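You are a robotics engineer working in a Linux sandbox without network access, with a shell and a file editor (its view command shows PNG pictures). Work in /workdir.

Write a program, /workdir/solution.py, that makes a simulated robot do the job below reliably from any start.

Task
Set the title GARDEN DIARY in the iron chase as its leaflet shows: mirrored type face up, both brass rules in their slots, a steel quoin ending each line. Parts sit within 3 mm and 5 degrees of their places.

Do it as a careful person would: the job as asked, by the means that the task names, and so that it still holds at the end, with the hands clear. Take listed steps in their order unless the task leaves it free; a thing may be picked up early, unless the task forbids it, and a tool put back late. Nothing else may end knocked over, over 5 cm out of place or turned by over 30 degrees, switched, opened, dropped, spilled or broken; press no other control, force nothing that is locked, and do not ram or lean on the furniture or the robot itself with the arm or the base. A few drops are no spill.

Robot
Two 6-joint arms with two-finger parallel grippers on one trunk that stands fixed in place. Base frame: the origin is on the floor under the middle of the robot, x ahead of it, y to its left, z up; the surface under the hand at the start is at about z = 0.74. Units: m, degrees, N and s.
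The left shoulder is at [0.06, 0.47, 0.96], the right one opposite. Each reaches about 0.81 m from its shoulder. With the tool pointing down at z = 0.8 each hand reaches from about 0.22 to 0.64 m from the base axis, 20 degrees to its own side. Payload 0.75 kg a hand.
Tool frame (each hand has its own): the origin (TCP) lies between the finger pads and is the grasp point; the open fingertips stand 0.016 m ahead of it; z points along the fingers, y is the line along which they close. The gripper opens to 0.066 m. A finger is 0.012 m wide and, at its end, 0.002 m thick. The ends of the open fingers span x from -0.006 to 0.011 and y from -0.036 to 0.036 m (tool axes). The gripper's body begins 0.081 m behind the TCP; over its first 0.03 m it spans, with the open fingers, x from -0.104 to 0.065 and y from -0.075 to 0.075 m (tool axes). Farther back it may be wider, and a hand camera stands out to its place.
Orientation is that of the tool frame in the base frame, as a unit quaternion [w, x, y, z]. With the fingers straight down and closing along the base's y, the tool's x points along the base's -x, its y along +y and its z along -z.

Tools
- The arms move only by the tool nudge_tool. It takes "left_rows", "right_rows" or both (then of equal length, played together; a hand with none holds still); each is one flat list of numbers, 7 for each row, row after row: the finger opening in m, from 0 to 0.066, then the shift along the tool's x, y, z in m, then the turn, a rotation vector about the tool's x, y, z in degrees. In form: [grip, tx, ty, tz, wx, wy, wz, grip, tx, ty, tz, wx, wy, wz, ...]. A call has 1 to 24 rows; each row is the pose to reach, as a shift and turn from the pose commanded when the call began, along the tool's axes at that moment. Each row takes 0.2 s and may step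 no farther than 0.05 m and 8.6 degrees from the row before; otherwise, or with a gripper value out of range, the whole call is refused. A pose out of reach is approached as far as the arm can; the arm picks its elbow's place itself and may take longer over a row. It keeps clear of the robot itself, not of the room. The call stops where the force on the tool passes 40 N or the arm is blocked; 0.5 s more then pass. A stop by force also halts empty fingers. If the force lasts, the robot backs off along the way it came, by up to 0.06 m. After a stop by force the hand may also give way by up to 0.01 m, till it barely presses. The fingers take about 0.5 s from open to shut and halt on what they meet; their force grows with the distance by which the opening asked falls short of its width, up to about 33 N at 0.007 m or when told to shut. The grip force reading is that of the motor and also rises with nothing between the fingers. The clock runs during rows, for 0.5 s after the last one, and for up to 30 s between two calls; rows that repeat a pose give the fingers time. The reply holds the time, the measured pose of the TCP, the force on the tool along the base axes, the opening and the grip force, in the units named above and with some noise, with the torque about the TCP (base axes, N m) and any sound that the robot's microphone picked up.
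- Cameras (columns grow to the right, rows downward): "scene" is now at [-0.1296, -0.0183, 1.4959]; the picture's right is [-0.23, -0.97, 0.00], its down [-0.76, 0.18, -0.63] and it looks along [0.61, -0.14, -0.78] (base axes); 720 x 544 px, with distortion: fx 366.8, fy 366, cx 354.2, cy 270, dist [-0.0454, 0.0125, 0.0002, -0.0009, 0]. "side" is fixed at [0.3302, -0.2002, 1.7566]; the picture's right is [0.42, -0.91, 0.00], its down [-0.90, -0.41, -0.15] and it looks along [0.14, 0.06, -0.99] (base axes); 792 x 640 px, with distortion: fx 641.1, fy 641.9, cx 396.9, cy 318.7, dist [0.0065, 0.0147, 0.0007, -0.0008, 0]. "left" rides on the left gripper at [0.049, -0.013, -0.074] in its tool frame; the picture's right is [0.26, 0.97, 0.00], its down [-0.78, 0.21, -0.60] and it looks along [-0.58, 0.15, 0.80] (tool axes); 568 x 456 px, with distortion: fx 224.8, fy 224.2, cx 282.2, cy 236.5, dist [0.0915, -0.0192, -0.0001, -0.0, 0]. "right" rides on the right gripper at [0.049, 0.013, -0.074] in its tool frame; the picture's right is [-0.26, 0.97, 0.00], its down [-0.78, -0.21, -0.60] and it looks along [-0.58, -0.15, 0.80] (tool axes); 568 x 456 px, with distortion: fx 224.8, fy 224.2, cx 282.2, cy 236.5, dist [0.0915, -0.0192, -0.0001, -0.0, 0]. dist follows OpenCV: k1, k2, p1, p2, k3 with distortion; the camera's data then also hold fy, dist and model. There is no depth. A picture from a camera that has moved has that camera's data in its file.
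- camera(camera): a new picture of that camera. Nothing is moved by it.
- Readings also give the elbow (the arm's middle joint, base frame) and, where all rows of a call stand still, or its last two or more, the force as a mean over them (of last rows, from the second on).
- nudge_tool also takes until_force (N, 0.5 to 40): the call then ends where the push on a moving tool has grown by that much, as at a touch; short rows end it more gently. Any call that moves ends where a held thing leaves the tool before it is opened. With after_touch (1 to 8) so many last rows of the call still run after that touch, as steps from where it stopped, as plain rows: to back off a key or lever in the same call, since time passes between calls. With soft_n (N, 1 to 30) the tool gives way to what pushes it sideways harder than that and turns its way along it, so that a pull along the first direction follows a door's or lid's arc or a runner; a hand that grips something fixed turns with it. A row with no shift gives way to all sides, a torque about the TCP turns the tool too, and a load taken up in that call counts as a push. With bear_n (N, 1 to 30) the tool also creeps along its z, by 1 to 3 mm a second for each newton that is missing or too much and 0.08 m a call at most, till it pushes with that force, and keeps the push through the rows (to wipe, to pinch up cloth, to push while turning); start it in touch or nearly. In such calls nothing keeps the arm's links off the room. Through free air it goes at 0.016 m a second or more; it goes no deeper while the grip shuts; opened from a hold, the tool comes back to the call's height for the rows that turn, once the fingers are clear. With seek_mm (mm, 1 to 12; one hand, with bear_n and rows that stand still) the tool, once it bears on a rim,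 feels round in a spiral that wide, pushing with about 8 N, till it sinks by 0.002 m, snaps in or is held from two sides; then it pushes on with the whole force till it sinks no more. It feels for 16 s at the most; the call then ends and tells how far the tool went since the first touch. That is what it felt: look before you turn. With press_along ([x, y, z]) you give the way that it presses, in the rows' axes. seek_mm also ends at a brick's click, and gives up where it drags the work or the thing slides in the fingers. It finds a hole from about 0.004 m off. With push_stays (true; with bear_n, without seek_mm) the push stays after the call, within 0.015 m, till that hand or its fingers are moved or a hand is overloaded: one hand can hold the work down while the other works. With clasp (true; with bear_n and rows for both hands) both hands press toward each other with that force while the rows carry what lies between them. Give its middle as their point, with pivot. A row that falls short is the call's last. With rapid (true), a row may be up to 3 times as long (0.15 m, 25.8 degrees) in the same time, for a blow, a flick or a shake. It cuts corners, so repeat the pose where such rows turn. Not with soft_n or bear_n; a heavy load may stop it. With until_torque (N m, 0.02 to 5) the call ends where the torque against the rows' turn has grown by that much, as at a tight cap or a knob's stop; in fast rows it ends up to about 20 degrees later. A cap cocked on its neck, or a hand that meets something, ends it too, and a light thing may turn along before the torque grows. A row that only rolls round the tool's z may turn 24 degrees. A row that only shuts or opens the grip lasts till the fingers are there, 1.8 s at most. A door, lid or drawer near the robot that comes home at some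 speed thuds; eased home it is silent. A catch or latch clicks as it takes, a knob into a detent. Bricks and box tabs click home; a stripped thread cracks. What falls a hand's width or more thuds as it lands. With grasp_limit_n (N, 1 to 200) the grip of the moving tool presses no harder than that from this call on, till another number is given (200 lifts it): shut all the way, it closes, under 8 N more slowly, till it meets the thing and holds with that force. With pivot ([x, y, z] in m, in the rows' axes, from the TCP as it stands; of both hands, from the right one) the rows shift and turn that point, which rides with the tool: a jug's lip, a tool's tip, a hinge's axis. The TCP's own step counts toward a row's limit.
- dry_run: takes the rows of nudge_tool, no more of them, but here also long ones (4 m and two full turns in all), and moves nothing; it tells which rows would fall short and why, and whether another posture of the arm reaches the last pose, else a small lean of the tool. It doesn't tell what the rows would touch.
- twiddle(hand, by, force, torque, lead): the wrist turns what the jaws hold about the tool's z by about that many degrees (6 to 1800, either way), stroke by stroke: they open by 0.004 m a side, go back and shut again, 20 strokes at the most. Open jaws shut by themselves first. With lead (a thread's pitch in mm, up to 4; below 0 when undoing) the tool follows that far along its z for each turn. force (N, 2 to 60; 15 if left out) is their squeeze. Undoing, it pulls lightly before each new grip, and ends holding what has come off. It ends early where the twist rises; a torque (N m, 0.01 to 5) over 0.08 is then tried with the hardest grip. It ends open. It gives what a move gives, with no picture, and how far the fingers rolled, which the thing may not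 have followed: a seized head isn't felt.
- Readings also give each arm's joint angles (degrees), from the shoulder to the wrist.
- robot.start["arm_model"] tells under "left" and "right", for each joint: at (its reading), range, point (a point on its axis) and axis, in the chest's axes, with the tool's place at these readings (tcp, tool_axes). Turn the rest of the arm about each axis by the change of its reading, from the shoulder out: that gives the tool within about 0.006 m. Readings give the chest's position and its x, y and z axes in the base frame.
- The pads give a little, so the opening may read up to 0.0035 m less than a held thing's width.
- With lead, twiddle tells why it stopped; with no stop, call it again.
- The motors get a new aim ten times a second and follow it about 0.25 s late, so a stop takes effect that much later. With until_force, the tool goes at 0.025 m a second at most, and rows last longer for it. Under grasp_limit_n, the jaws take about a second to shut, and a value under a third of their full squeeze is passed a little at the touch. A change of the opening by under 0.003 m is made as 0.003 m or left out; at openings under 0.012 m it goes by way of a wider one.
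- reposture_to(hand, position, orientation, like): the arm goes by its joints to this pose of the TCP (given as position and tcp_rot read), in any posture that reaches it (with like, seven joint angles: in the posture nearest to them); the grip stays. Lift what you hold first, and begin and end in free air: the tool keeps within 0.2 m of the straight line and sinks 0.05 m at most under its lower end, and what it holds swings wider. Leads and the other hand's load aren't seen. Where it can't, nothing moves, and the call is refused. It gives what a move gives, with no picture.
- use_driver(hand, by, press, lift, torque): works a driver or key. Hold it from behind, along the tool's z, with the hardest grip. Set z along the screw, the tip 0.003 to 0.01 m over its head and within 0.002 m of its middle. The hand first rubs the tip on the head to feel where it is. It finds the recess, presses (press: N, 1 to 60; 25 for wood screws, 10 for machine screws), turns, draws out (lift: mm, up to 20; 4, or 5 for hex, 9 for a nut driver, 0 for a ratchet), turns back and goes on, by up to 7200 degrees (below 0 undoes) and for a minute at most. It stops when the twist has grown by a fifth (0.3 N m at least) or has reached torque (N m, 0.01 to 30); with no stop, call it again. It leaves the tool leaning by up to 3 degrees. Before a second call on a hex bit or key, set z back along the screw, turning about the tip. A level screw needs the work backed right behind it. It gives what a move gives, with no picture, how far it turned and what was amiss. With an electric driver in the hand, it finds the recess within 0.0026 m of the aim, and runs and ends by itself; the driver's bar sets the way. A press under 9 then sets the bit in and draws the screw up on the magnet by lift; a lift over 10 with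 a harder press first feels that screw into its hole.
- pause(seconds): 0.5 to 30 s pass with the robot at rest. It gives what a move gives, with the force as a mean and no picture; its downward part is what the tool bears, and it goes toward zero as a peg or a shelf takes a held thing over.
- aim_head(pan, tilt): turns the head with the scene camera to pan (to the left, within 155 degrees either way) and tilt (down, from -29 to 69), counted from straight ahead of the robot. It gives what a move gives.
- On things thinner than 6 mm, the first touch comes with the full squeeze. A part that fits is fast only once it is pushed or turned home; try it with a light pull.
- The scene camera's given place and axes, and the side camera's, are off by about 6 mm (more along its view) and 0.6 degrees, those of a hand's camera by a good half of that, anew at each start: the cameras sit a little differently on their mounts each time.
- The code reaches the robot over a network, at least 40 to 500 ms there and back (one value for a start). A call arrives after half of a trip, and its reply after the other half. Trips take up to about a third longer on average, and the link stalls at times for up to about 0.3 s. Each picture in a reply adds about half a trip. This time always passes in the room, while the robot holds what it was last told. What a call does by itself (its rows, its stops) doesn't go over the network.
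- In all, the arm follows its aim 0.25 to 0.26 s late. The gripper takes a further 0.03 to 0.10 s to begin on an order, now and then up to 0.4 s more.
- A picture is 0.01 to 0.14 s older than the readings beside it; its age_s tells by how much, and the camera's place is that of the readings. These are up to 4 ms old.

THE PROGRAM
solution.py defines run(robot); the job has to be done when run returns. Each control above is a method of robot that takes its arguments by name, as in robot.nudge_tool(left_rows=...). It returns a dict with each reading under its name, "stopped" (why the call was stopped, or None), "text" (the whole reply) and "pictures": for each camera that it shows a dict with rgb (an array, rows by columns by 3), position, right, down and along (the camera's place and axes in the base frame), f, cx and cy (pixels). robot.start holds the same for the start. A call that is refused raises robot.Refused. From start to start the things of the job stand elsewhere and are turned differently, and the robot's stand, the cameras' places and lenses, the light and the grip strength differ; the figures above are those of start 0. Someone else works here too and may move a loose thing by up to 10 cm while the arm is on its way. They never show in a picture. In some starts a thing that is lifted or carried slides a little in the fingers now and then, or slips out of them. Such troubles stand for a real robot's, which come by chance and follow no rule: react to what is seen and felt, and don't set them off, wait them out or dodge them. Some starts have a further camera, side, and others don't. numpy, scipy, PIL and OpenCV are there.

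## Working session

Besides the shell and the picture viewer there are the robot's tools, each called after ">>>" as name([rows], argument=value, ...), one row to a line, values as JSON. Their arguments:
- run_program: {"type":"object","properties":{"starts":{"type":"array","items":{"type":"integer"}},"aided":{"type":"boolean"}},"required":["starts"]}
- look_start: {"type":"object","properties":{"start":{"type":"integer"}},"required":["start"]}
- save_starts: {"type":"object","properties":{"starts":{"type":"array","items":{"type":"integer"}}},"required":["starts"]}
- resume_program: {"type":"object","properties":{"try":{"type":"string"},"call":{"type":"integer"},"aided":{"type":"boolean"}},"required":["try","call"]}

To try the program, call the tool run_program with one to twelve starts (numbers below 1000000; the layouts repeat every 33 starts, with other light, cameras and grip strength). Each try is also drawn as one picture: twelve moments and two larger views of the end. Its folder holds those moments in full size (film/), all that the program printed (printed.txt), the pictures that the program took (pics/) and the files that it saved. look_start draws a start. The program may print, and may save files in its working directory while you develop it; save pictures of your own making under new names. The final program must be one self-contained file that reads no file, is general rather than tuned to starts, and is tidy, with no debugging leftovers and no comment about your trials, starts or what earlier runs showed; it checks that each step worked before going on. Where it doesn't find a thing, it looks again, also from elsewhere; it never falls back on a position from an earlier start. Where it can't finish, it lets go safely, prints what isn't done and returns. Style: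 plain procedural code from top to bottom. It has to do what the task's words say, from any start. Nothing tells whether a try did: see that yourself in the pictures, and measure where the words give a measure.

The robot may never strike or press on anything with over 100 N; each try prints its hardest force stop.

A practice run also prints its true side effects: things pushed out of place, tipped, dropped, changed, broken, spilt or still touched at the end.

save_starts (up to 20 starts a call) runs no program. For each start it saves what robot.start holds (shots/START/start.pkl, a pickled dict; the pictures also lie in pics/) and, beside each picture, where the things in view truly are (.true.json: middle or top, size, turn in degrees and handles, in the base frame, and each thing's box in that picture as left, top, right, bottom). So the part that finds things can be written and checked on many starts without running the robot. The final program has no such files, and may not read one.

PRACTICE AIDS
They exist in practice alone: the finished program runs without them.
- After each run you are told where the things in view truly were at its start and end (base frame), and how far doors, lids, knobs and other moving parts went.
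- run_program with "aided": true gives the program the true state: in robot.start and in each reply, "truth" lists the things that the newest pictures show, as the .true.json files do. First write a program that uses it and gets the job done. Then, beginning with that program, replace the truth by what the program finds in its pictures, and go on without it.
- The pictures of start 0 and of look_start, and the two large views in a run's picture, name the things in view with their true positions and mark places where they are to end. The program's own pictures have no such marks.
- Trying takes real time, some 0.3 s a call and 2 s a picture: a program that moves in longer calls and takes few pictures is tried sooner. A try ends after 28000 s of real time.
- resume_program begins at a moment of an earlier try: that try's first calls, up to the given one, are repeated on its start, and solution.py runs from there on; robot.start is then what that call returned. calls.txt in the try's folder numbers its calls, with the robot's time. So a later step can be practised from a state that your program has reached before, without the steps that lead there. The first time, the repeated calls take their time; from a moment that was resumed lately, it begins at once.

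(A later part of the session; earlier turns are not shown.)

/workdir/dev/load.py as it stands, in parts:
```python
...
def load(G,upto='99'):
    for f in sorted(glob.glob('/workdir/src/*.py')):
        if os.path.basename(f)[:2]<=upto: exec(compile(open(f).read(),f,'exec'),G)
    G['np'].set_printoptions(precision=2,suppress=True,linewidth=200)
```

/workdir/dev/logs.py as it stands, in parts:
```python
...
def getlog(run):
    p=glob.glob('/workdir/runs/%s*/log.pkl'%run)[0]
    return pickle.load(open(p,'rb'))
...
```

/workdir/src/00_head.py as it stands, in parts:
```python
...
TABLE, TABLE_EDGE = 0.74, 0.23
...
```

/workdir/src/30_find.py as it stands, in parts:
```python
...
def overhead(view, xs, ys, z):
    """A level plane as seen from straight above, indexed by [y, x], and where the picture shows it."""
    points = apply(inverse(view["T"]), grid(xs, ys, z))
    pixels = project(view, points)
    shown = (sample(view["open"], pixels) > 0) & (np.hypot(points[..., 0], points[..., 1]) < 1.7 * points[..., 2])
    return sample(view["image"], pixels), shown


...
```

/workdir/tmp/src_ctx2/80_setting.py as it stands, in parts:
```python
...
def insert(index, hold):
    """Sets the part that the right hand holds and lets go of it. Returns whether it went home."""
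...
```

```bash
cd /workdir && cat src/60_handling.py src/70_chase.py
```

```text
# ---------------------------------------------------------------- taking parts up and putting them down

def grip(kind, quarters=0, lean=0.0):
    """The tool's pose in the frame of a part that it holds: so many quarter turns round it, the camera's side leant down."""
    back = 0.7 * max(0.0, 0.0095 - SIZE[kind][0] / 2) * (quarters % 2 == 0)
    return shift(-back, 0, GRIP_HEIGHT) @ spin("z", 90 * quarters) @ DOWN @ spin("y", -lean) @ shift(*-PINCH)


def width_held(kind, hold):
    return np.abs(hold[:2, 1]) @ SIZE[kind][:2]


def outline(half, spacing=0.006):
    """Points round a rectangle of the given half sizes."""
    corners = np.array([[1, 1, 0], [-1, 1, 0], [-1, -1, 0], [1, -1, 0]]) * [*half[:2], 0]
    return np.vstack([np.linspace(a, b, int(np.linalg.norm(b - a) / spacing) + 2) for a, b in zip(corners, np.roll(corners, 1, 0))])


def clearance(points, T, half):
    """The least distance of points from a rectangle, seen from above; negative if one lies inside."""
    beyond = np.abs((points[:, :2] - T[:2, 3]) @ T[:2, :2]) - np.asarray(half)[:2]
    return np.min(np.linalg.norm(np.maximum(beyond, 0), axis=1) + np.minimum(beyond.max(1), 0), initial=1.0)


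def footprints(*but):
    """The loose parts as rectangles."""
    return [(part["T"], np.array(SIZE[part["kind"]]) / 2) for part in WORLD["loose"] if not any(part is other for other in but)]


def hand_room(T, opening, things):
    """How far the open fingers and the camera at the pose T stay from rectangles that are as high as type."""
    edges = np.vstack([np.linspace(FINGER_END[a], FINGER_END[b], 6) for a, b in ((1, 0), (3, 4), (1, 3))])
    points = apply(T, np.vstack([CAMERA_BROW, *(finger_points(edges, side, opening) for side in (-1, 1))]))
    points = points[points[:, 2] < TABLE + 0.034]
    return min((clearance(points, *rectangle) for rectangle in things), default=1.0)


def room_beside(parts, T, opening):
    return hand_room(T, opening, footprints(*parts) + [(WORLD["chase"], OUTER)])


def easiest_grasp(parts, ignoring=()):
    """The easiest way for either hand to take one of these parts, or None.

    The plain grasp is the one in which parts are set. Others come in leant or askew, and the jaws turn the part straight."""
    ways = [(-100, "right", number, 0, 0, 0, 1) for number in range(len(parts))]
    for number, part in enumerate(parts):
        short = part["kind"] != "rule"
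        ways += [(abs(lean) + 2.5 * abs(skew) + 8 * (quarters % 2) - 20 * spare, hand, number, quarters, lean, skew, spare)
                 for hand in HANDS for quarters in range(0, 4, 2 - short) for lean in (0, 10, -10, 20, -20, 30, -30, 40, 45)
                 for skew in (0, 12, -12, 24, -24)[:1 + 4 * short] for spare in (1, -1.5)]
    for cost, hand, number, quarters, lean, skew, spare in sorted(ways):
        part = parts[number]
        hold = grip(part["kind"], quarters, lean)
        T = part["T"] @ spin("z", skew) @ hold
        if reachable(hand, T, spare) and reachable(hand, lifted(T), spare):
            span = width_held(part["kind"], spin("z", skew) @ hold)
            for opening in (span + 0.018, span + 0.011):
                if room_beside([part, *ignoring], T, opening) > 0.003:
                    return dict(hand=hand, part=part, hold=hold, T=T, opening=opening, plain=cost == -100)
    return None


def pick(grasp):
    """Takes a part after a last look at it. Returns the grip as it truly is, or None if the hand stays empty."""
    hand, part, hold, T, opening = (grasp[key] for key in ("hand", "part", "hold", "T", "opening"))
    kind, from_part = part["kind"], inverse(part["T"]) @ T
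    hover = shift(*0.025 * T[:2, 0], 2 * HOVER) @ T if kind == "rule" else shift(z=HOVER) @ T
    if not travel(hand, hover if reachable(hand, hover) else shift(z=HOVER) @ T, opening):
        return None
    view = look(hand)
    seen = [(other, view["T"] @ fit["T"]) for other, fit in parts_in(view, near=part["T"])]
    fresh = note_part(*seen[0]) if seen else None
    forget(part)
    if fresh is None or fresh["kind"] != kind:
        note_parts_in(view)
        return None
    T = fresh["T"] @ from_part
    if abs(wrap(yaw_of(fresh["T"]) - yaw_of(part["T"]))) > 10 or not reachable(hand, T, -2) or room_beside([fresh], T, opening) < 0.001:
        return None
    if not (move(hand, shift(z=0.024) @ T) and settle(hand, T, 0.002)):
        return None
    truly = inverse(T @ inverse(hold)) @ tool_pose(hand)
    move(hand, opening=0)
    if not holds(hand, kind, hold):
        move(hand, opening=opening)
        return None
    forget(fresh)
    return centred(truly, hold)


def centred(truly, hold):
    """A grip once the jaws have shut: they leave the part its errors along and round the line between them only."""
    miss = twist(inverse(hold) @ truly)
    return hold @ untwist(miss * [1, 0, 1, 0, 1, 0])


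def holds(hand, kind, hold):
    return -0.0045 < ARMS[hand]["gap"] - width_held(kind, hold) < 0.002


def free_spot(hand, kind, hold):
    """A pose on the bare table where a hand can put a part down and the right hand can take it plainly, or None."""
    half = np.array(SIZE[kind][:2]) / 2 + (0, 0.016)
    things = footprints() + [(WORLD["chase"], OUTER)] + [(tray, np.array(TRAY) / 2) for tray in WORLD["trays"].values()]
    spots = []
    for x in np.arange(0.26, 0.42, 0.015):
        for y in np.arange(-0.36, 0.09, 0.015):
            for yaw in range(-180, 180, 30):
                T = flat(x, y, TABLE, yaw)
                reaches = [from_shoulder(h, apply(T @ g, (0, 0, -0.2)))[0] for h, g in ((hand, hold), ("right", grip(kind)))]
                if max(reaches) < 0.58:
                    points = apply(T, outline(half, 0.015))
                    room = min(points[:, 0].min() - TABLE_EDGE, *(clearance(points, *thing) for thing in things))
                    spots.append((max(*reaches, 0.5) - 3 * min(room, 0.025) + 1e-5 * abs(yaw), room, x, y, yaw))
    for _, room, x, y, yaw in sorted(spots):
        T = flat(x, y, TABLE, yaw)
        if room > 0.006 and reachable(hand, T @ hold, 2) and reachable("right", T @ grip(kind), 4):
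            return T
    return None


def put_down(hand, kind, hold):
    """Stands a held part on a free spot of the table and lets go of it there. Returns whether it did."""
    spot = free_spot(hand, kind, hold)
    if spot is None:
        raise Trouble("there is no free spot on the table")
    T = spot @ hold
    if not (travel(hand, shift(z=0.03) @ T) and holds(hand, kind, hold) and move(hand, shift(z=-0.006) @ T, stride=0.008)):
        return False
    note_part(kind, upright(tool_pose(hand) @ inverse(hold)))
    move(hand, opening=width_held(kind, hold) + 0.016)
    move(hand, lifted(tool_pose(hand)), stride=0.02)
    return True
# ---------------------------------------------------------------- the chase

@functools.cache
def places():
    """The parts in the leaflet's order, as (kind, pose in the chase)."""
    letters, quoins = [], []
    for line, y in zip(LINES, np.array([1, -1]) * np.mean(CHANNEL)):
        x = INNER[0]
        for kind in line[:-1]:
            x -= 0.00018 + WIDTHS[kind]
            letters.append((kind, shift(x + WIDTHS[kind] / 2, y, BED)))
        quoins.append(("quoin", shift((x - INNER[0]) / 2, y, BED)))
    return letters + [("rule", shift(0, side * np.mean(SLOT), BED)) for side in (1, -1)] + quoins


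def set_parts_model(but=None):
    return [box for index, T in WORLD["set"].items() if index != but for box in placed(part_model(places()[index][0]), T)]


def measure_chase(view, held=()):
    """Measures the chase in a hand's picture, near where it was last seen. Returns whether it is there."""
    last = WORLD["chase"]
    guess = flat(*last[:3, 3], yaw_of(last))
    fit = fit_model(view, inverse(view["T"]) @ guess, chase_model(), (0.006, 0.006, 0.002, 0.008, 0.008, 0.06), (10, 5, 2),
                    set_parts_model() + placed(held, inverse(guess)), spacing=0.003)
    ends = np.abs(fit["directions"][:, 1]) > 0.9
    if fit["share"] < 0.5 or fit["count"] < 60 or (ends.sum() >= 10 and share_of(fit, ends) < 0.38):
        return False
    WORLD["chase"] = view["T"] @ fit["T"]
    return True


def find_chase(held=()):
    """Looks for the chase with the right hand's camera, from farther off each time; held is a model in the tool's frame."""
    for distance, aside in ((0.22, 0), (0.27, 40), (0.3, -40), (0.34, 80), (0.34, -80)):
        last = WORLD["chase"]
        T = viewpoint("right", last[:3, 3], from_shoulder("right", last[:3, 3])[1] + aside, 0, distance)
        if T is None or not travel("right", T):
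            continue
        view = look("right")
        xs, ys = (np.arange(-0.26, 0.26, 0.005) + middle for middle in last[:2, 3])
        matches = scan(view, ["chase"], xs, ys, TABLE + FRAME, 0.25)[:5]
        guesses = [flat(x, y, TABLE, yaw_of(last) + wrap(yaw - yaw_of(last), 180)) for _, _, x, y, yaw in matches]
        for guess in [last, *guesses, last @ shift(0.012), last @ shift(-0.012)]:
            WORLD["chase"] = guess
            if all(measure_chase(view, placed(held, tool_pose("right"))) for _ in range(2)):
                return
        WORLD["chase"] = last
    raise Trouble("the chase was not found")


def workable(chase, spare):
    """Whether the right hand reaches every place of the chase at this pose."""
    return all(reachable("right", chase @ places()[i][1] @ grip(places()[i][0]), spare) for i in (0, 6, 13, 14, 15, 16))


def working_place():
    """The nearest pose to which the chase slides freely and where it is well in the right hand's reach, or None."""
    chase = WORLD["chase"]
    things = footprints() + [(tray, np.array(TRAY) / 2) for tray in WORLD["trays"].values()]
    rim, choices = apply(chase, outline(OUTER, 0.012)), []
    for x in np.arange(0.33, 0.52, 0.01):
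        for y in np.arange(-0.26, -0.04, 0.01):
            way = np.array([x, y, chase[2, 3]]) - chase[:3, 3]
            swept = np.vstack([rim + share * way for share in np.linspace(0.15, 1, 8)])
            room = min(swept[:, 0].min() - TABLE_EDGE, *(clearance(swept, *thing) for thing in things))
            reach = from_shoulder("right", (x, y))[0]
            choices.append((np.linalg.norm(way) + 2 * max(reach - 0.47, 0) + 8 * max(0.012 - room, 0), *way))
    moved = (shift(*way) @ chase for _, *way in sorted(choices))
    return next((T for T in moved if workable(T, 3)), None)


def handles(way):
    """Reachable poses for pinching the chase's rim and drawing it that way, as (pose of the tool, opening)."""
    chase, ahead = WORLD["chase"], way / np.linalg.norm(way)
    rims = [(flat((INNER[0] + OUTER[0]) / 2, side * np.mean(CHANNEL), BED, 90), OUTER[0] - INNER[0]) for side in (-1, 1)]
    rims += [(flat(x, (CHANNEL[1] + OUTER[1]) / 2, BED), OUTER[1] - CHANNEL[1]) for x in np.arange(-0.06, 0.061, 0.015)]
    things = footprints() + [(chase @ T, np.array(SIZE[places()[index][0]]) / 2) for index, T in WORLD["set"].items()]
    choices = []
    for rim, width in [(chase @ spin("z", half) @ rim, width) for half in (0, 180) for rim, width in rims]:
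        lever = rim[:3, 3] - chase[:3, 3]
        askew = abs(np.cross(lever, ahead)[2]) + max(0, -lever @ ahead) + 0.06 * abs(rim[:3, 0] @ ahead)
        choices += [(askew + 0.003 * lean, *rim[:3, 3], yaw_of(rim), width + 0.016, lean) for lean in (0, 8, 16, 24, 32)]
    for _, x, y, z, along, opening, lean in sorted(choices):
        bearing = from_shoulder("right", (x, y))[1]
        for yaw in sorted(along + np.array([0, 180]), key=lambda yaw: abs(wrap(yaw - bearing))):
            T = flat(x, y, z, bearing) @ spin("y", -lean) @ spin("z", yaw - bearing) @ DOWN @ shift(*-PINCH)
            if all(reachable("right", U, 1) for U in (T, lifted(T), shift(*way) @ T)) and hand_room(T, opening, things) > 0.002:
                yield T, opening


def drag(T, way, opening):
    """Pinches the chase's rim at the pose T and slides the chase that way, the fingertips resting on its bed."""
    lead = np.array([0, 0, -0.006])
    if not move("right", shift(*lead) @ T, stride=0.005) or off_by("right", T) > 0.008:
        return
    move("right", opening=0)
    T = tool_pose("right")
    for share in [*np.linspace(0, 1, int(np.linalg.norm(way) / 0.025) + 2)[1:], 1]:
        wanted = shift(*share * way) @ T
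        if ARMS["right"]["gap"] < 0.008 or not move("right", shift(*lead) @ wanted, stride=0.008, dwell=1):
            break
        lead = np.clip(lead + 0.8 * (wanted - tool_pose("right"))[:3, 3], (-0.04, -0.04, -0.02), (0.04, 0.04, -0.005))
    here = tool_pose("right")
    WORLD["chase"] = shift(*(here - T)[:2, 3]) @ WORLD["chase"]
    move("right", here)
    move("right", opening=opening - 0.006)


def draw_chase_near():
    """Slides the chase over the table till the right hand reaches all of it."""
    for _ in range(7):
        find_chase()
        if workable(WORLD["chase"], 2):
            return
        goal = working_place()
        way = None if goal is None else goal[:3, 3] - WORLD["chase"][:3, 3]
        handle = None if goal is None else next(handles(way), None)
        if handle is None:
            break
        from_chase, opening = inverse(WORLD["chase"]) @ handle[0], handle[1]
        if travel("right", shift(z=0.035) @ handle[0], opening) and measure_chase(look("right")):
            drag(WORLD["chase"] @ from_chase, way, opening)
    raise Trouble("the chase could not be drawn into reach")
```

```bash
cd /workdir && cat src/80_setting.py src/90_run.py; cat dev/tail.py; ls dev tmp runs 2>/dev/null | head -150
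```

```text
# ---------------------------------------------------------------- setting a part in the chase

def measure_held(view, kind, hold):
    """The grip as the right hand's picture shows it; a part may have slid in the fingers."""
    seen = inverse(hold @ ARMS["right"]["mount"])
    near, far = (fit_model(view, seen, part_model(kind), leeway, reaches, ground=FURNITURE[0], spacing=0.001) for leeway, reaches in (
        ((0.001, 0.0003, 0.001, 0.004, 0.015, 0.004), (5, 3, 2)), ((0.005, 0.0003, 0.005, 0.004, 0.15, 0.004), (16, 10, 5, 2))))
    fit = far if far["share"] > near["share"] + 0.08 else near
    return centred(inverse(ARMS["right"]["mount"] @ fit["T"]), hold) if fit["share"] > 0.45 and fit["count"] > 30 else hold


def room_ahead(index):
    """The free length between a place and the part that stands before it in its line, or the frame."""
    kind, place = places()[index]
    ends = [T[0, 3] - SIZE[places()[other][0]][0] / 2 for other, T in WORLD["set"].items()
            if abs(T[1, 3] - place[1, 3]) < 0.01 and T[0, 3] > place[0, 3]]
    return min(ends, default=INNER[0]) - place[0, 3] - SIZE[kind][0] / 2


def shoulder_side(seat):
    return np.sign(apply(inverse(seat), ARMS["right"]["points"][0])[1])


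def way_in(index):
    """Poses of a part on its way into its place: tilted, one edge dips in, finds the wall, and the rest follows.

    A step gives that edge's distance from the end and from the wall, its height over the strips (mm), roll and pitch."""
    kind, place = places()[index]
    back = 2.5 + 1000 * max(0.0, -room_ahead(index))
    if kind == "rule":
        steps = ((4, 2.5, 3, 10, 2.5), (4, 2.5, -3.5, 10, 2.5), (2, -3, -4.5, 10, 2.5), (-9, -3, -4.5, 10, 2.5),
                 (-9, -3, -5, 10, 0), (-8, -3, -8, 3, 0), (-8, 0, -11, 0, 0), (0, 0, -13, 0, 0))
    else:
        entry = -1.2 if kind == "quoin" else back
        steps = ((back, 1.8, 4, 7, 0), (entry, 1.8, 2.5, 7, 0), (entry, 1.8, -3.5, 7, 0), (entry, -3.5, -5, 7, 0),
                 (entry, -2.5, -7.5, 3, 0), (0, 0, -8, 0, 0), (0, 0, -13, 0, 0))
    seat = WORLD["chase"] @ place
    side = shoulder_side(seat)
    corner = np.array(SIZE[kind]) * (0.5, 0.5 * side, 0)
    return [seat @ shift(*corner + (-end / 1000, -side * wall / 1000, STRIP - BED + height / 1000))
            @ spin("x", -side * roll) @ spin("y", pitch) @ shift(*-corner) for end, wall, height, roll, pitch in steps]


def insert(index, hold):
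    """Sets the part that the right hand holds and lets go of it. Returns whether it went home."""
    kind, place = places()[index]
    for _ in range(5):
        above = shift(z=0.018) @ way_in(index)[0] @ shift(x=-0.03 * (kind == "rule")) @ hold
        if not (travel("right", above) and holds("right", kind, hold)):
            return False
        view = look("right")
        hold = measure_held(view, kind, hold)
        held = placed(part_model(kind), inverse(hold))
        if not measure_chase(view, placed(held, tool_pose("right"))):
            find_chase(held)
            if not workable(WORLD["chase"], 0):
                return False
            continue
        first, *rest = (T @ hold for T in way_in(index))
        if not (settle("right", first, 0.0012) and holds("right", kind, hold)):
            continue
        move("right", *rest, stride=0.002, dwell=1)
        reached = inverse(WORLD["chase"] @ place) @ tool_pose("right") @ inverse(hold)
        if reached[2, 3] < 0.0035 and holds("right", kind, hold):
            move("right", opening=SIZE[kind][1] + 0.009)
            move("right", shift(z=0.04) @ WORLD["chase"] @ place @ hold, stride=0.01)
            return True
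    return False


def check_seat(view, index):
    """Whether a picture in which the chase is measured shows a part seated in its place. Notes where it stands."""
    kind, place = places()[index]
    stood = WORLD["set"].get(index, place)
    leeway = (0.002, 0.0004, 0.004, 0.005, 0.06, 0.003) if kind == "rule" else (0.003, 0.002, 0.002, 0.03, 0.03, 0.05)
    fit = fit_model(view, inverse(view["T"]) @ WORLD["chase"] @ stood, part_model(kind), leeway,
                    (8, 4, 2), placed(chase_model() + set_parts_model(index), inverse(stood)), spacing=0.001)
    T = inverse(WORLD["chase"]) @ view["T"] @ fit["T"]
    corners = np.array(SIZE[kind]) * [[x, y, 1] for x in (-0.5, 0.5) for y in (-0.5, 0.5)]
    seated = fit["share"] > 0.45 and fit["count"] > 30 and (np.abs(apply(T, corners) - apply(place, corners)) < (0.005, 0.0025, 0.004)).all()
    if seated:
        WORLD["set"][index] = shift(T[0, 3], *place[1:3, 3])
    return seated


def look_at_place(index):
    """A picture of a place in the chase; a rule's is taken aslant, so that its height shows."""
    kind, place = places()[index]
    seat = WORLD["chase"] @ place
    slant = spin("x", -22 * shoulder_side(seat)) @ shift(-0.03, 0, 0.08) if kind == "rule" else shift(z=0.04)
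    if off_by("right", seat @ slant @ grip(kind)) > 0.01:
        travel("right", seat @ slant @ grip(kind), OPEN)
    return look("right")
# ---------------------------------------------------------------- the job

def unset(kind):
    """How many parts of a kind are still to be set."""
    return sum(other == kind and index not in WORLD["set"] for index, (other, _) in enumerate(places()))


def next_grasp(kind):
    """A grasp of a part of this kind or, where none has room round it, of a part that stands in the way."""
    parts = known(kind)
    grasp = easiest_grasp(parts)
    if grasp is not None or not parts:
        return grasp
    near = [other for other in WORLD["loose"] if other["kind"] != kind and apart(other["T"], parts[0]["T"]) < 0.15]
    for other in sorted(near, key=lambda other: apart(other["T"], parts[0]["T"])):
        grasp = easiest_grasp(parts, [other]) and easiest_grasp([other])
        if grasp is not None:
            return grasp
    return None


def fetch(kind):
    """Brings a part of this kind into the right hand, in the plain grip. Returns that grip."""
    for _ in range(10):
        search(kind, 1, WORLD["chase"][:3, 3])
        grasp = next_grasp(kind)
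        if grasp is None:
            raise Trouble(f"no {kind} was found within reach")
        hand, taken = grasp["hand"], grasp["part"]["kind"]
        hold = pick(grasp)
        if hold is not None and grasp["plain"] and taken == kind:
            return hold
        if hold is not None:
            put_down(hand, taken, hold)
        search(taken, unset(taken), tool_pose(hand)[:3, 3], 0.25)
    raise Trouble(f"no {kind} could be taken")


def set_part(index):
    kind = places()[index][0]
    for _ in range(3):
        hold = fetch(kind)
        if insert(index, hold):
            view = look_at_place(index)
            WORLD["set"][index] = places()[index][1]
            if measure_chase(view) and check_seat(view, index):
                return
            print("DEV seat not confirmed", index)
            return
        if holds("right", kind, hold):
            put_down("right", kind, hold)
            draw_chase_near()
        else:
            print("DEV lost", index)
            search(kind, unset(kind), tool_pose("right")[:3, 3], 0.25)
    raise Trouble(f"{kind} did not go in")


def prepare():
    for hand in HANDS:
        park(hand)
    find_chase_and_trays()
    left_views, right_views = survey("left"), survey("right")
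    match_arms(left_views)
    for view in left_views + right_views:
        note_parts_in(aligned(view))
    draw_chase_near()


def run(robot):
    WORLD.update(robot=robot, working=None, trays={}, loose=[], set={})
    for hand in HANDS:
        set_up_arm(robot.start, hand)
    prepare()
    for index in range(len(places())):
        set_part(index)
    park("right")


# ---- dev logging (not part of the final program)
import pickle as _pk, time as _tm, traceback as _tb, builtins as _bi, copy as _cp
np.set_printoptions(precision=2, suppress=True, linewidth=200)
LOG = []
def _state():
    return dict(arms=_cp.deepcopy(ARMS), world=_cp.deepcopy({k: v for k, v in WORLD.items() if k != 'robot'}))
class _Rec:
    def __init__(s, r): s.r = r; s.start = r.start; s.Refused = r.Refused; s.n = globals().get('_N0', 0)
    def __getattr__(s, k):
        def f(**kw):
            t = _tm.time(); rep = getattr(s.r, k)(**kw); s.n += 1
            LOG.append(dict(k='call', n=s.n, name=k, kw=kw, dt=_tm.time() - t, text=rep.get('text', '')[-1500:], r={a: b for a, b in rep.items() if a not in ('pictures', 'text')}))
            if rep.get('stopped'): print('STOPPED', s.n, rep['stopped'][:110])
            return rep
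        return f
_look, _move = look, move
def look(camera):
    v = _look(camera)
    LOG.append(dict(k='view', n=WORLD['robot'].n, v={a: b for a, b in v.items() if a not in ('image', 'open', 'rgb')}, png=cv2.imencode('.png', v['rgb'])[1], **_state()))
    return v
def move(hand, *t, **kw):
    q0 = ARMS[hand]['q'].copy(); ok = _move(hand, *t, **kw); a = ARMS[hand]
    LOG.append(dict(k='move', n=WORLD['robot'].n, h=hand, q0=q0, q=a['q'].copy(), qa=backward(a, a['aim'], a['q']), goal=posture(hand, t[-1]) if t else q0, T=tool_pose(hand), targets=t, kw=kw, gap=a['gap'], ok=ok))
    return ok
def _slim(x):
    if isinstance(x, dict): return 'view' if 'rgb' in x else {k: _slim(v) for k, v in x.items()}
    if isinstance(x, (list, tuple)): return [_slim(v) for v in x]
    return x
def _spy(name, state=False):
    fn = globals()[name]
    def f(*a, **kw):
        LOG.append(dict(k='in', name=name, n=WORLD['robot'].n, a=_slim(a), **(_state() if state else {})))
        r = fn(*a, **kw)
        LOG.append(dict(k='out', name=name, n=WORLD['robot'].n, a=_slim(a), r=_slim(r), chase=WORLD.get('chase'), cpu=_tm.process_time()))
        return r
    globals()[name] = f
for _n in 'pick put_down insert fetch survey draw_chase_near search set_part inspect stand_up'.split():
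    if _n in globals(): _spy(_n, True)
for _n in 'measure_held measure_chase settle calibrate find_chase check_seat'.split():
    if _n in globals(): _spy(_n)
_fit = fit_model
def fit_model(view, guess, model, *a, **kw):
    r = _fit(view, guess, model, *a, **kw)
    LOG.append(dict(k='fit', n=WORLD['robot'].n, what='chase' if len(model) > 5 else model[-1]['relief'] or '%.0fx%.0f' % tuple(model[0]['half'][:2] * 2000), guess=guess, T=r['T'], share=r['share'], count=r['count']))
    return r
def _wrap(fn):
    def run(robot):
        t0 = _tm.time(); c0 = _tm.process_time(); rec = _Rec(robot)
        try: fn(rec)
        except Exception: print(_tb.format_exc()[-900:])
        finally:
            print('calls', rec.n, 'pics', sum(e['k'] == 'view' for e in LOG), 'real', round(_tm.time() - t0), 'cpu', round(_tm.process_time() - c0))
            _pk.dump(dict(log=LOG, end=_state()), open('log.pkl', 'wb'))
    return run
dev:
__pycache__
ag.py
crop.py
embed.py
fit.py
kin.py
load.py
logs.py
ov.py
pics.py
plot.py
tail.py
tr.py
vis.py

runs:
002_start1
004_start9
005_start9
006_start9
007_start9
008_start30
008_start8
009_start9
010_start9
011_start9
012_start9
013_start9
014_start9
015_start9
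016_start9
017_start9
018_start9
019_start9
020_start100
020_start101
020_start102
020_start103
020_start104
020_start99
021_start132
021_start133
021_start134
021_start135
021_start136
021_start140
021_start144
021_start150
021_start152
021_start154
021_start157
021_start164
022_start150

tmp:
a.png
an1.py
an2.py
an3.py
an4.py
an5.py
an6.py
an7.py
an8.py
ca1.pkl
ca1.py
ca2.py
ch.pkl
ch1.py
ch2.pkl
ch3.py
d16.png
d21.png
d3.png
d41.png
de1.py
dr.py
exp15.py
exp18.py
exp22.py
expgo.py
f1.py
f2.py
fi1.py
fi2.pkl
fi2.py
fi3.py
fing.pkl
g1.pkl
g2.pkl
gl1.pkl
gl1.py
gl2.pkl
gl2.py
gl3.pkl
gl3.py
glyphs.txt
gs.py
kd.pkl
kp.py
l2.py
lay2.py
layouts.pkl
layouts.py
lg1.py
lg2.py
lg3.py
o1.txt
o2.txt
pl1.py
q1.py
q2.py
r1.py
r2.py
reach.py
ru1.py
sc1.py
sc2.py
sheet.py
src_ctx1
src_ctx2
st.txt
st1.py
st9.py
tr1.py
x1.py
x2.py
```

View /workdir/start0/pics/000_scene.png

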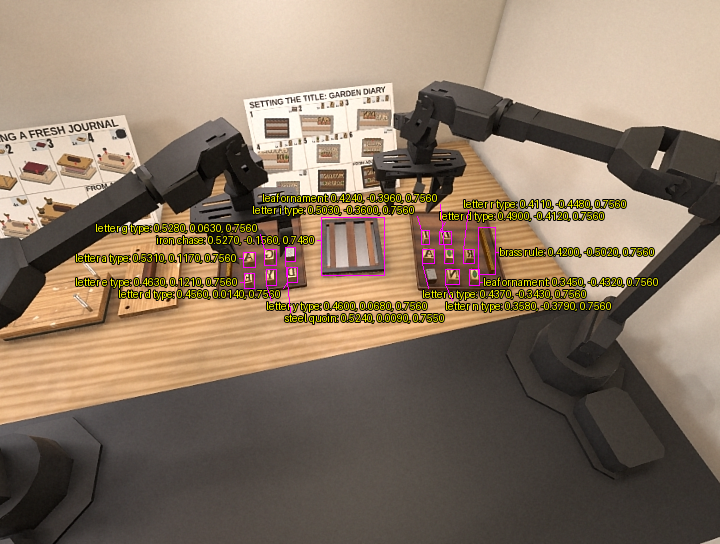

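```bash
cd /workdir && cat dev/load.py dev/logs.py dev/tr.py dev/pics.py dev/embed.py; ls shots | head -80; ls runs/021_start154 runs/021_start154/pics | head -30
```

```text
import glob,pickle,os,sys,time
def load(G,upto='99'):
    for f in sorted(glob.glob('/workdir/src/*.py')):
        if os.path.basename(f)[:2]<=upto: exec(compile(open(f).read(),f,'exec'),G)
    G['np'].set_printoptions(precision=2,suppress=True,linewidth=200)
import pickle,cv2,numpy as np,copy,json,glob
def getlog(run):
    p=glob.glob('/workdir/runs/%s*/log.pkl'%run)[0]
    return pickle.load(open(p,'rb'))
def restore(G,e):
    G['ARMS'].clear();G['ARMS'].update(copy.deepcopy(e['arms']));G['WORLD'].clear();G['WORLD'].update(copy.deepcopy(e['world']))
def view_of(G,e,re=True):
    rgb=cv2.imdecode(e['png'],1);v=dict(e['v'],rgb=rgb,image=rgb.astype(np.float32))
    if v['camera']=='scene' or v['camera']=='side': return dict(v,open=np.ones(rgb.shape[:2],np.uint8))
    return G['aligned'](v)
def truth(s):
    out={}
    for f in glob.glob('/workdir/shots/%d/pics/*.true.json'%(s%33)):
        for t in json.load(open(f))['things']: out[json.dumps(t.get('name'))+str(t.get('centre'))]=t
    return list(out.values())
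# tr.py RUN [from call] [to call] [m] : trace of a run
import sys;sys.path.insert(0,'/workdir/dev');from load import *;load(globals(),'99');from logs import *
np.set_printoptions(precision=1)
L=getlog(sys.argv[1]);a=int(sys.argv[2]) if len(sys.argv)>2 else 0;b=int(sys.argv[3]) if len(sys.argv)>3 else 9999;opt=sys.argv[4] if len(sys.argv)>4 else ''
def tw(T): return twist(T)*np.repeat([1000,180/np.pi],3)
def P(T): return '(%.1f,%.1f,%.1f|%.1f ln%.1f)'%(*T[:3,3]*1000,yaw_of(T),lean_of(T))
def sh(x):
    if isinstance(x,np.ndarray) and x.shape==(4,4): return P(x)
    if isinstance(x,dict) and 'part' in x: return '%s %s ln%.0f%s'%(x['hand'],sh(x['part']),180-lean_of(x['T']),' plain'*x['plain'])
    if isinstance(x,dict): return x.get('kind','')+(P(x['T']) if 'kind' in x else '.')
    if isinstance(x,list): return '['+' '.join(sh(v) for v in x[:3])+']'
    return '%.4g'%x if isinstance(x,float) else str(x)
for e in L['log']:
    if not a<=e['n']<=b: continue
    k=e['k']
    if k=='view': print(e['n'],'VIEW',e['v']['camera'])
    if k=='fit' and 'f' in opt: print('    fit',e['what'],'%.2f'%e['share'],e['count'],tw(inverse(e['guess'])@e['T']))
    if k=='call' and e['r'].get('stopped'): print(e['n'],'STOP',e['r']['stopped'])
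    if k=='move' and 'm' in opt:
        t=e['targets'][-1] if e['targets'] else e['T']
        print(e['n'],'  mv',e['h'][0],len(e['targets']),(apply(t,PINCH)*1000).round().astype(int),'err',(apply(e['T'],PINCH)-apply(t,PINCH))*1000,np.degrees(twist(e['T']@inverse(t))[3:]),'gap %.1f'%(e['gap']*1000),*(['trim',np.degrees(e['trim'])] if 't' in opt else []))
    if k=='in' and 'arms' in e: print(e['n'],'>',e['name'],*[sh(x) for x in e['a'][:2]])
    if k=='out':
        if e['name']=='measure_held': print(e['n'],'< held',tw(e['a'][2]@inverse(e['r'])) if e['r'] is not None else None)
        elif e['name']=='measure_chase': print(e['n'],'< chase',e['r'],P(e['chase']))
        else: print(e['n'],'<',e['name'],sh(e['r']))
if 'l' in opt: print(' '.join(sh(p) for p in L['end']['world']['loose']))
# pics.py RUN n1,n2,... [scale] [cols] : sheet of logged views (by call number)
import sys;sys.path.insert(0,'/workdir/dev');from logs import *
L=getlog(sys.argv[1]);ns=[int(x) for x in sys.argv[2].split(',')];f=float(sys.argv[3]) if len(sys.argv)>3 else 1;cols=int(sys.argv[4]) if len(sys.argv)>4 else min(3,len(ns))
V={e['n']:e for e in L['log'] if e['k']=='view'};ims=[]
for n in ns:
    im=cv2.resize(cv2.imdecode(V[n]['png'],1)[:,:,::-1],(int(568*f),int(456*f)),interpolation=cv2.INTER_CUBIC);cv2.putText(im,str(n),(5,20),0,.6,(0,255,0),2);ims.append(im)
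while len(ims)%cols: ims.append(ims[0]*0)
cv2.imwrite('/workdir/tmp/a.png',np.vstack([np.hstack(ims[k:k+cols]) for k in range(0,len(ims),cols)]))
# usage: embed.py RUN [index|end] -> prints python code that restores ARMS/WORLD state
import sys,pickle,base64,zlib;sys.path.insert(0,'/workdir/dev');from logs import *
L=getlog(sys.argv[1]);w=sys.argv[2] if len(sys.argv)>2 else 'end'
if w=='end': st=L['end']
else: st=[e for e in L['log'] if 'arms' in e and e['n']<=int(w)][-1]
print("_ST=_pk.loads(__import__('zlib').decompress(__import__('base64').b64decode(%r)))"%base64.b64encode(zlib.compress(pickle.dumps(dict(arms=st['arms'],world=st['world'])))))
0
1
10
11
12
13
14
15
16
17
18
19
2
20
21
22
23
24
25
26
27
28
29
3
30
31
32
4
5
6
7
8
9
runs/021_start154:
calls.txt
film
film.png
log.pkl
pics
printed.txt
solution.py

runs/021_start154/pics:
000_left.json
000_left.png
000_right.json
000_right.png
000_scene.json
000_scene.png
000_side.json
000_side.png
005_scene.json
005_scene.png
007_scene.json
007_scene.png
009_scene.json
009_scene.png
011_scene.json
011_scene.png
013_scene.json
013_scene.png
```

```bash
cd /workdir && cat > tmp/sv.py <<'E'
import sys;sys.path.insert(0,'/workdir/dev');from load import *;load(globals(),'99');from logs import *
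import glob
out=[]
for r in sorted(glob.glob('runs/02[01]_*')):
    L=getlog(os.path.basename(r))
    for e in L['log']:
        if e['k']=='view' and e['v']['camera']=='scene': out.append((os.path.basename(r),e['n'],e['v'],e['png']))
pickle.dump(out,open('tmp/scenes.pkl','wb'));print([(a,b) for a,b,_,_ in out])
ims=[]
seen=set()
for r,n,v,png in out:
    if r in seen: continue
    seen.add(r)
    rgb=cv2.imdecode(png,1);v=dict(v,rgb=rgb,image=rgb.astype(np.float32),open=np.ones(rgb.shape[:2],np.uint8))
    im,sh=overhead(v,np.arange(0.15,0.9,0.003),np.arange(-0.85,0.2,0.003),TABLE)
    im=im.astype(np.uint8)[::-1].transpose(1,0,2)[::-1][:,:,::-1].copy()
    cv2.putText(im,r[4:],(5,15),0,.5,(0,255,0),1);ims.append(im)
while len(ims)%4: ims.append(ims[0]*0)
cv2.imwrite('tmp/a.png',np.vstack([np.hstack(ims[k:k+4]) for k in range(0,len(ims),4)]))
E
export OPENBLAS_NUM_THREADS=1; python tmp/sv.py
```

```text
[('020_start100', 4), ('020_start101', 4), ('020_start102', 4), ('020_start103', 4), ('020_start104', 4), ('020_start99', 4), ('021_start132', 4), ('021_start133', 4), ('021_start134', 4), ('021_start135', 4), ('021_start136', 4), ('021_start140', 4), ('021_start144', 4), ('021_start150', 4), ('021_start152', 4), ('021_start154', 4), ('021_start154', 6), ('021_start154', 8), ('021_start154', 10), ('021_start154', 12), ('021_start157', 4), ('021_start164', 4)]
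```

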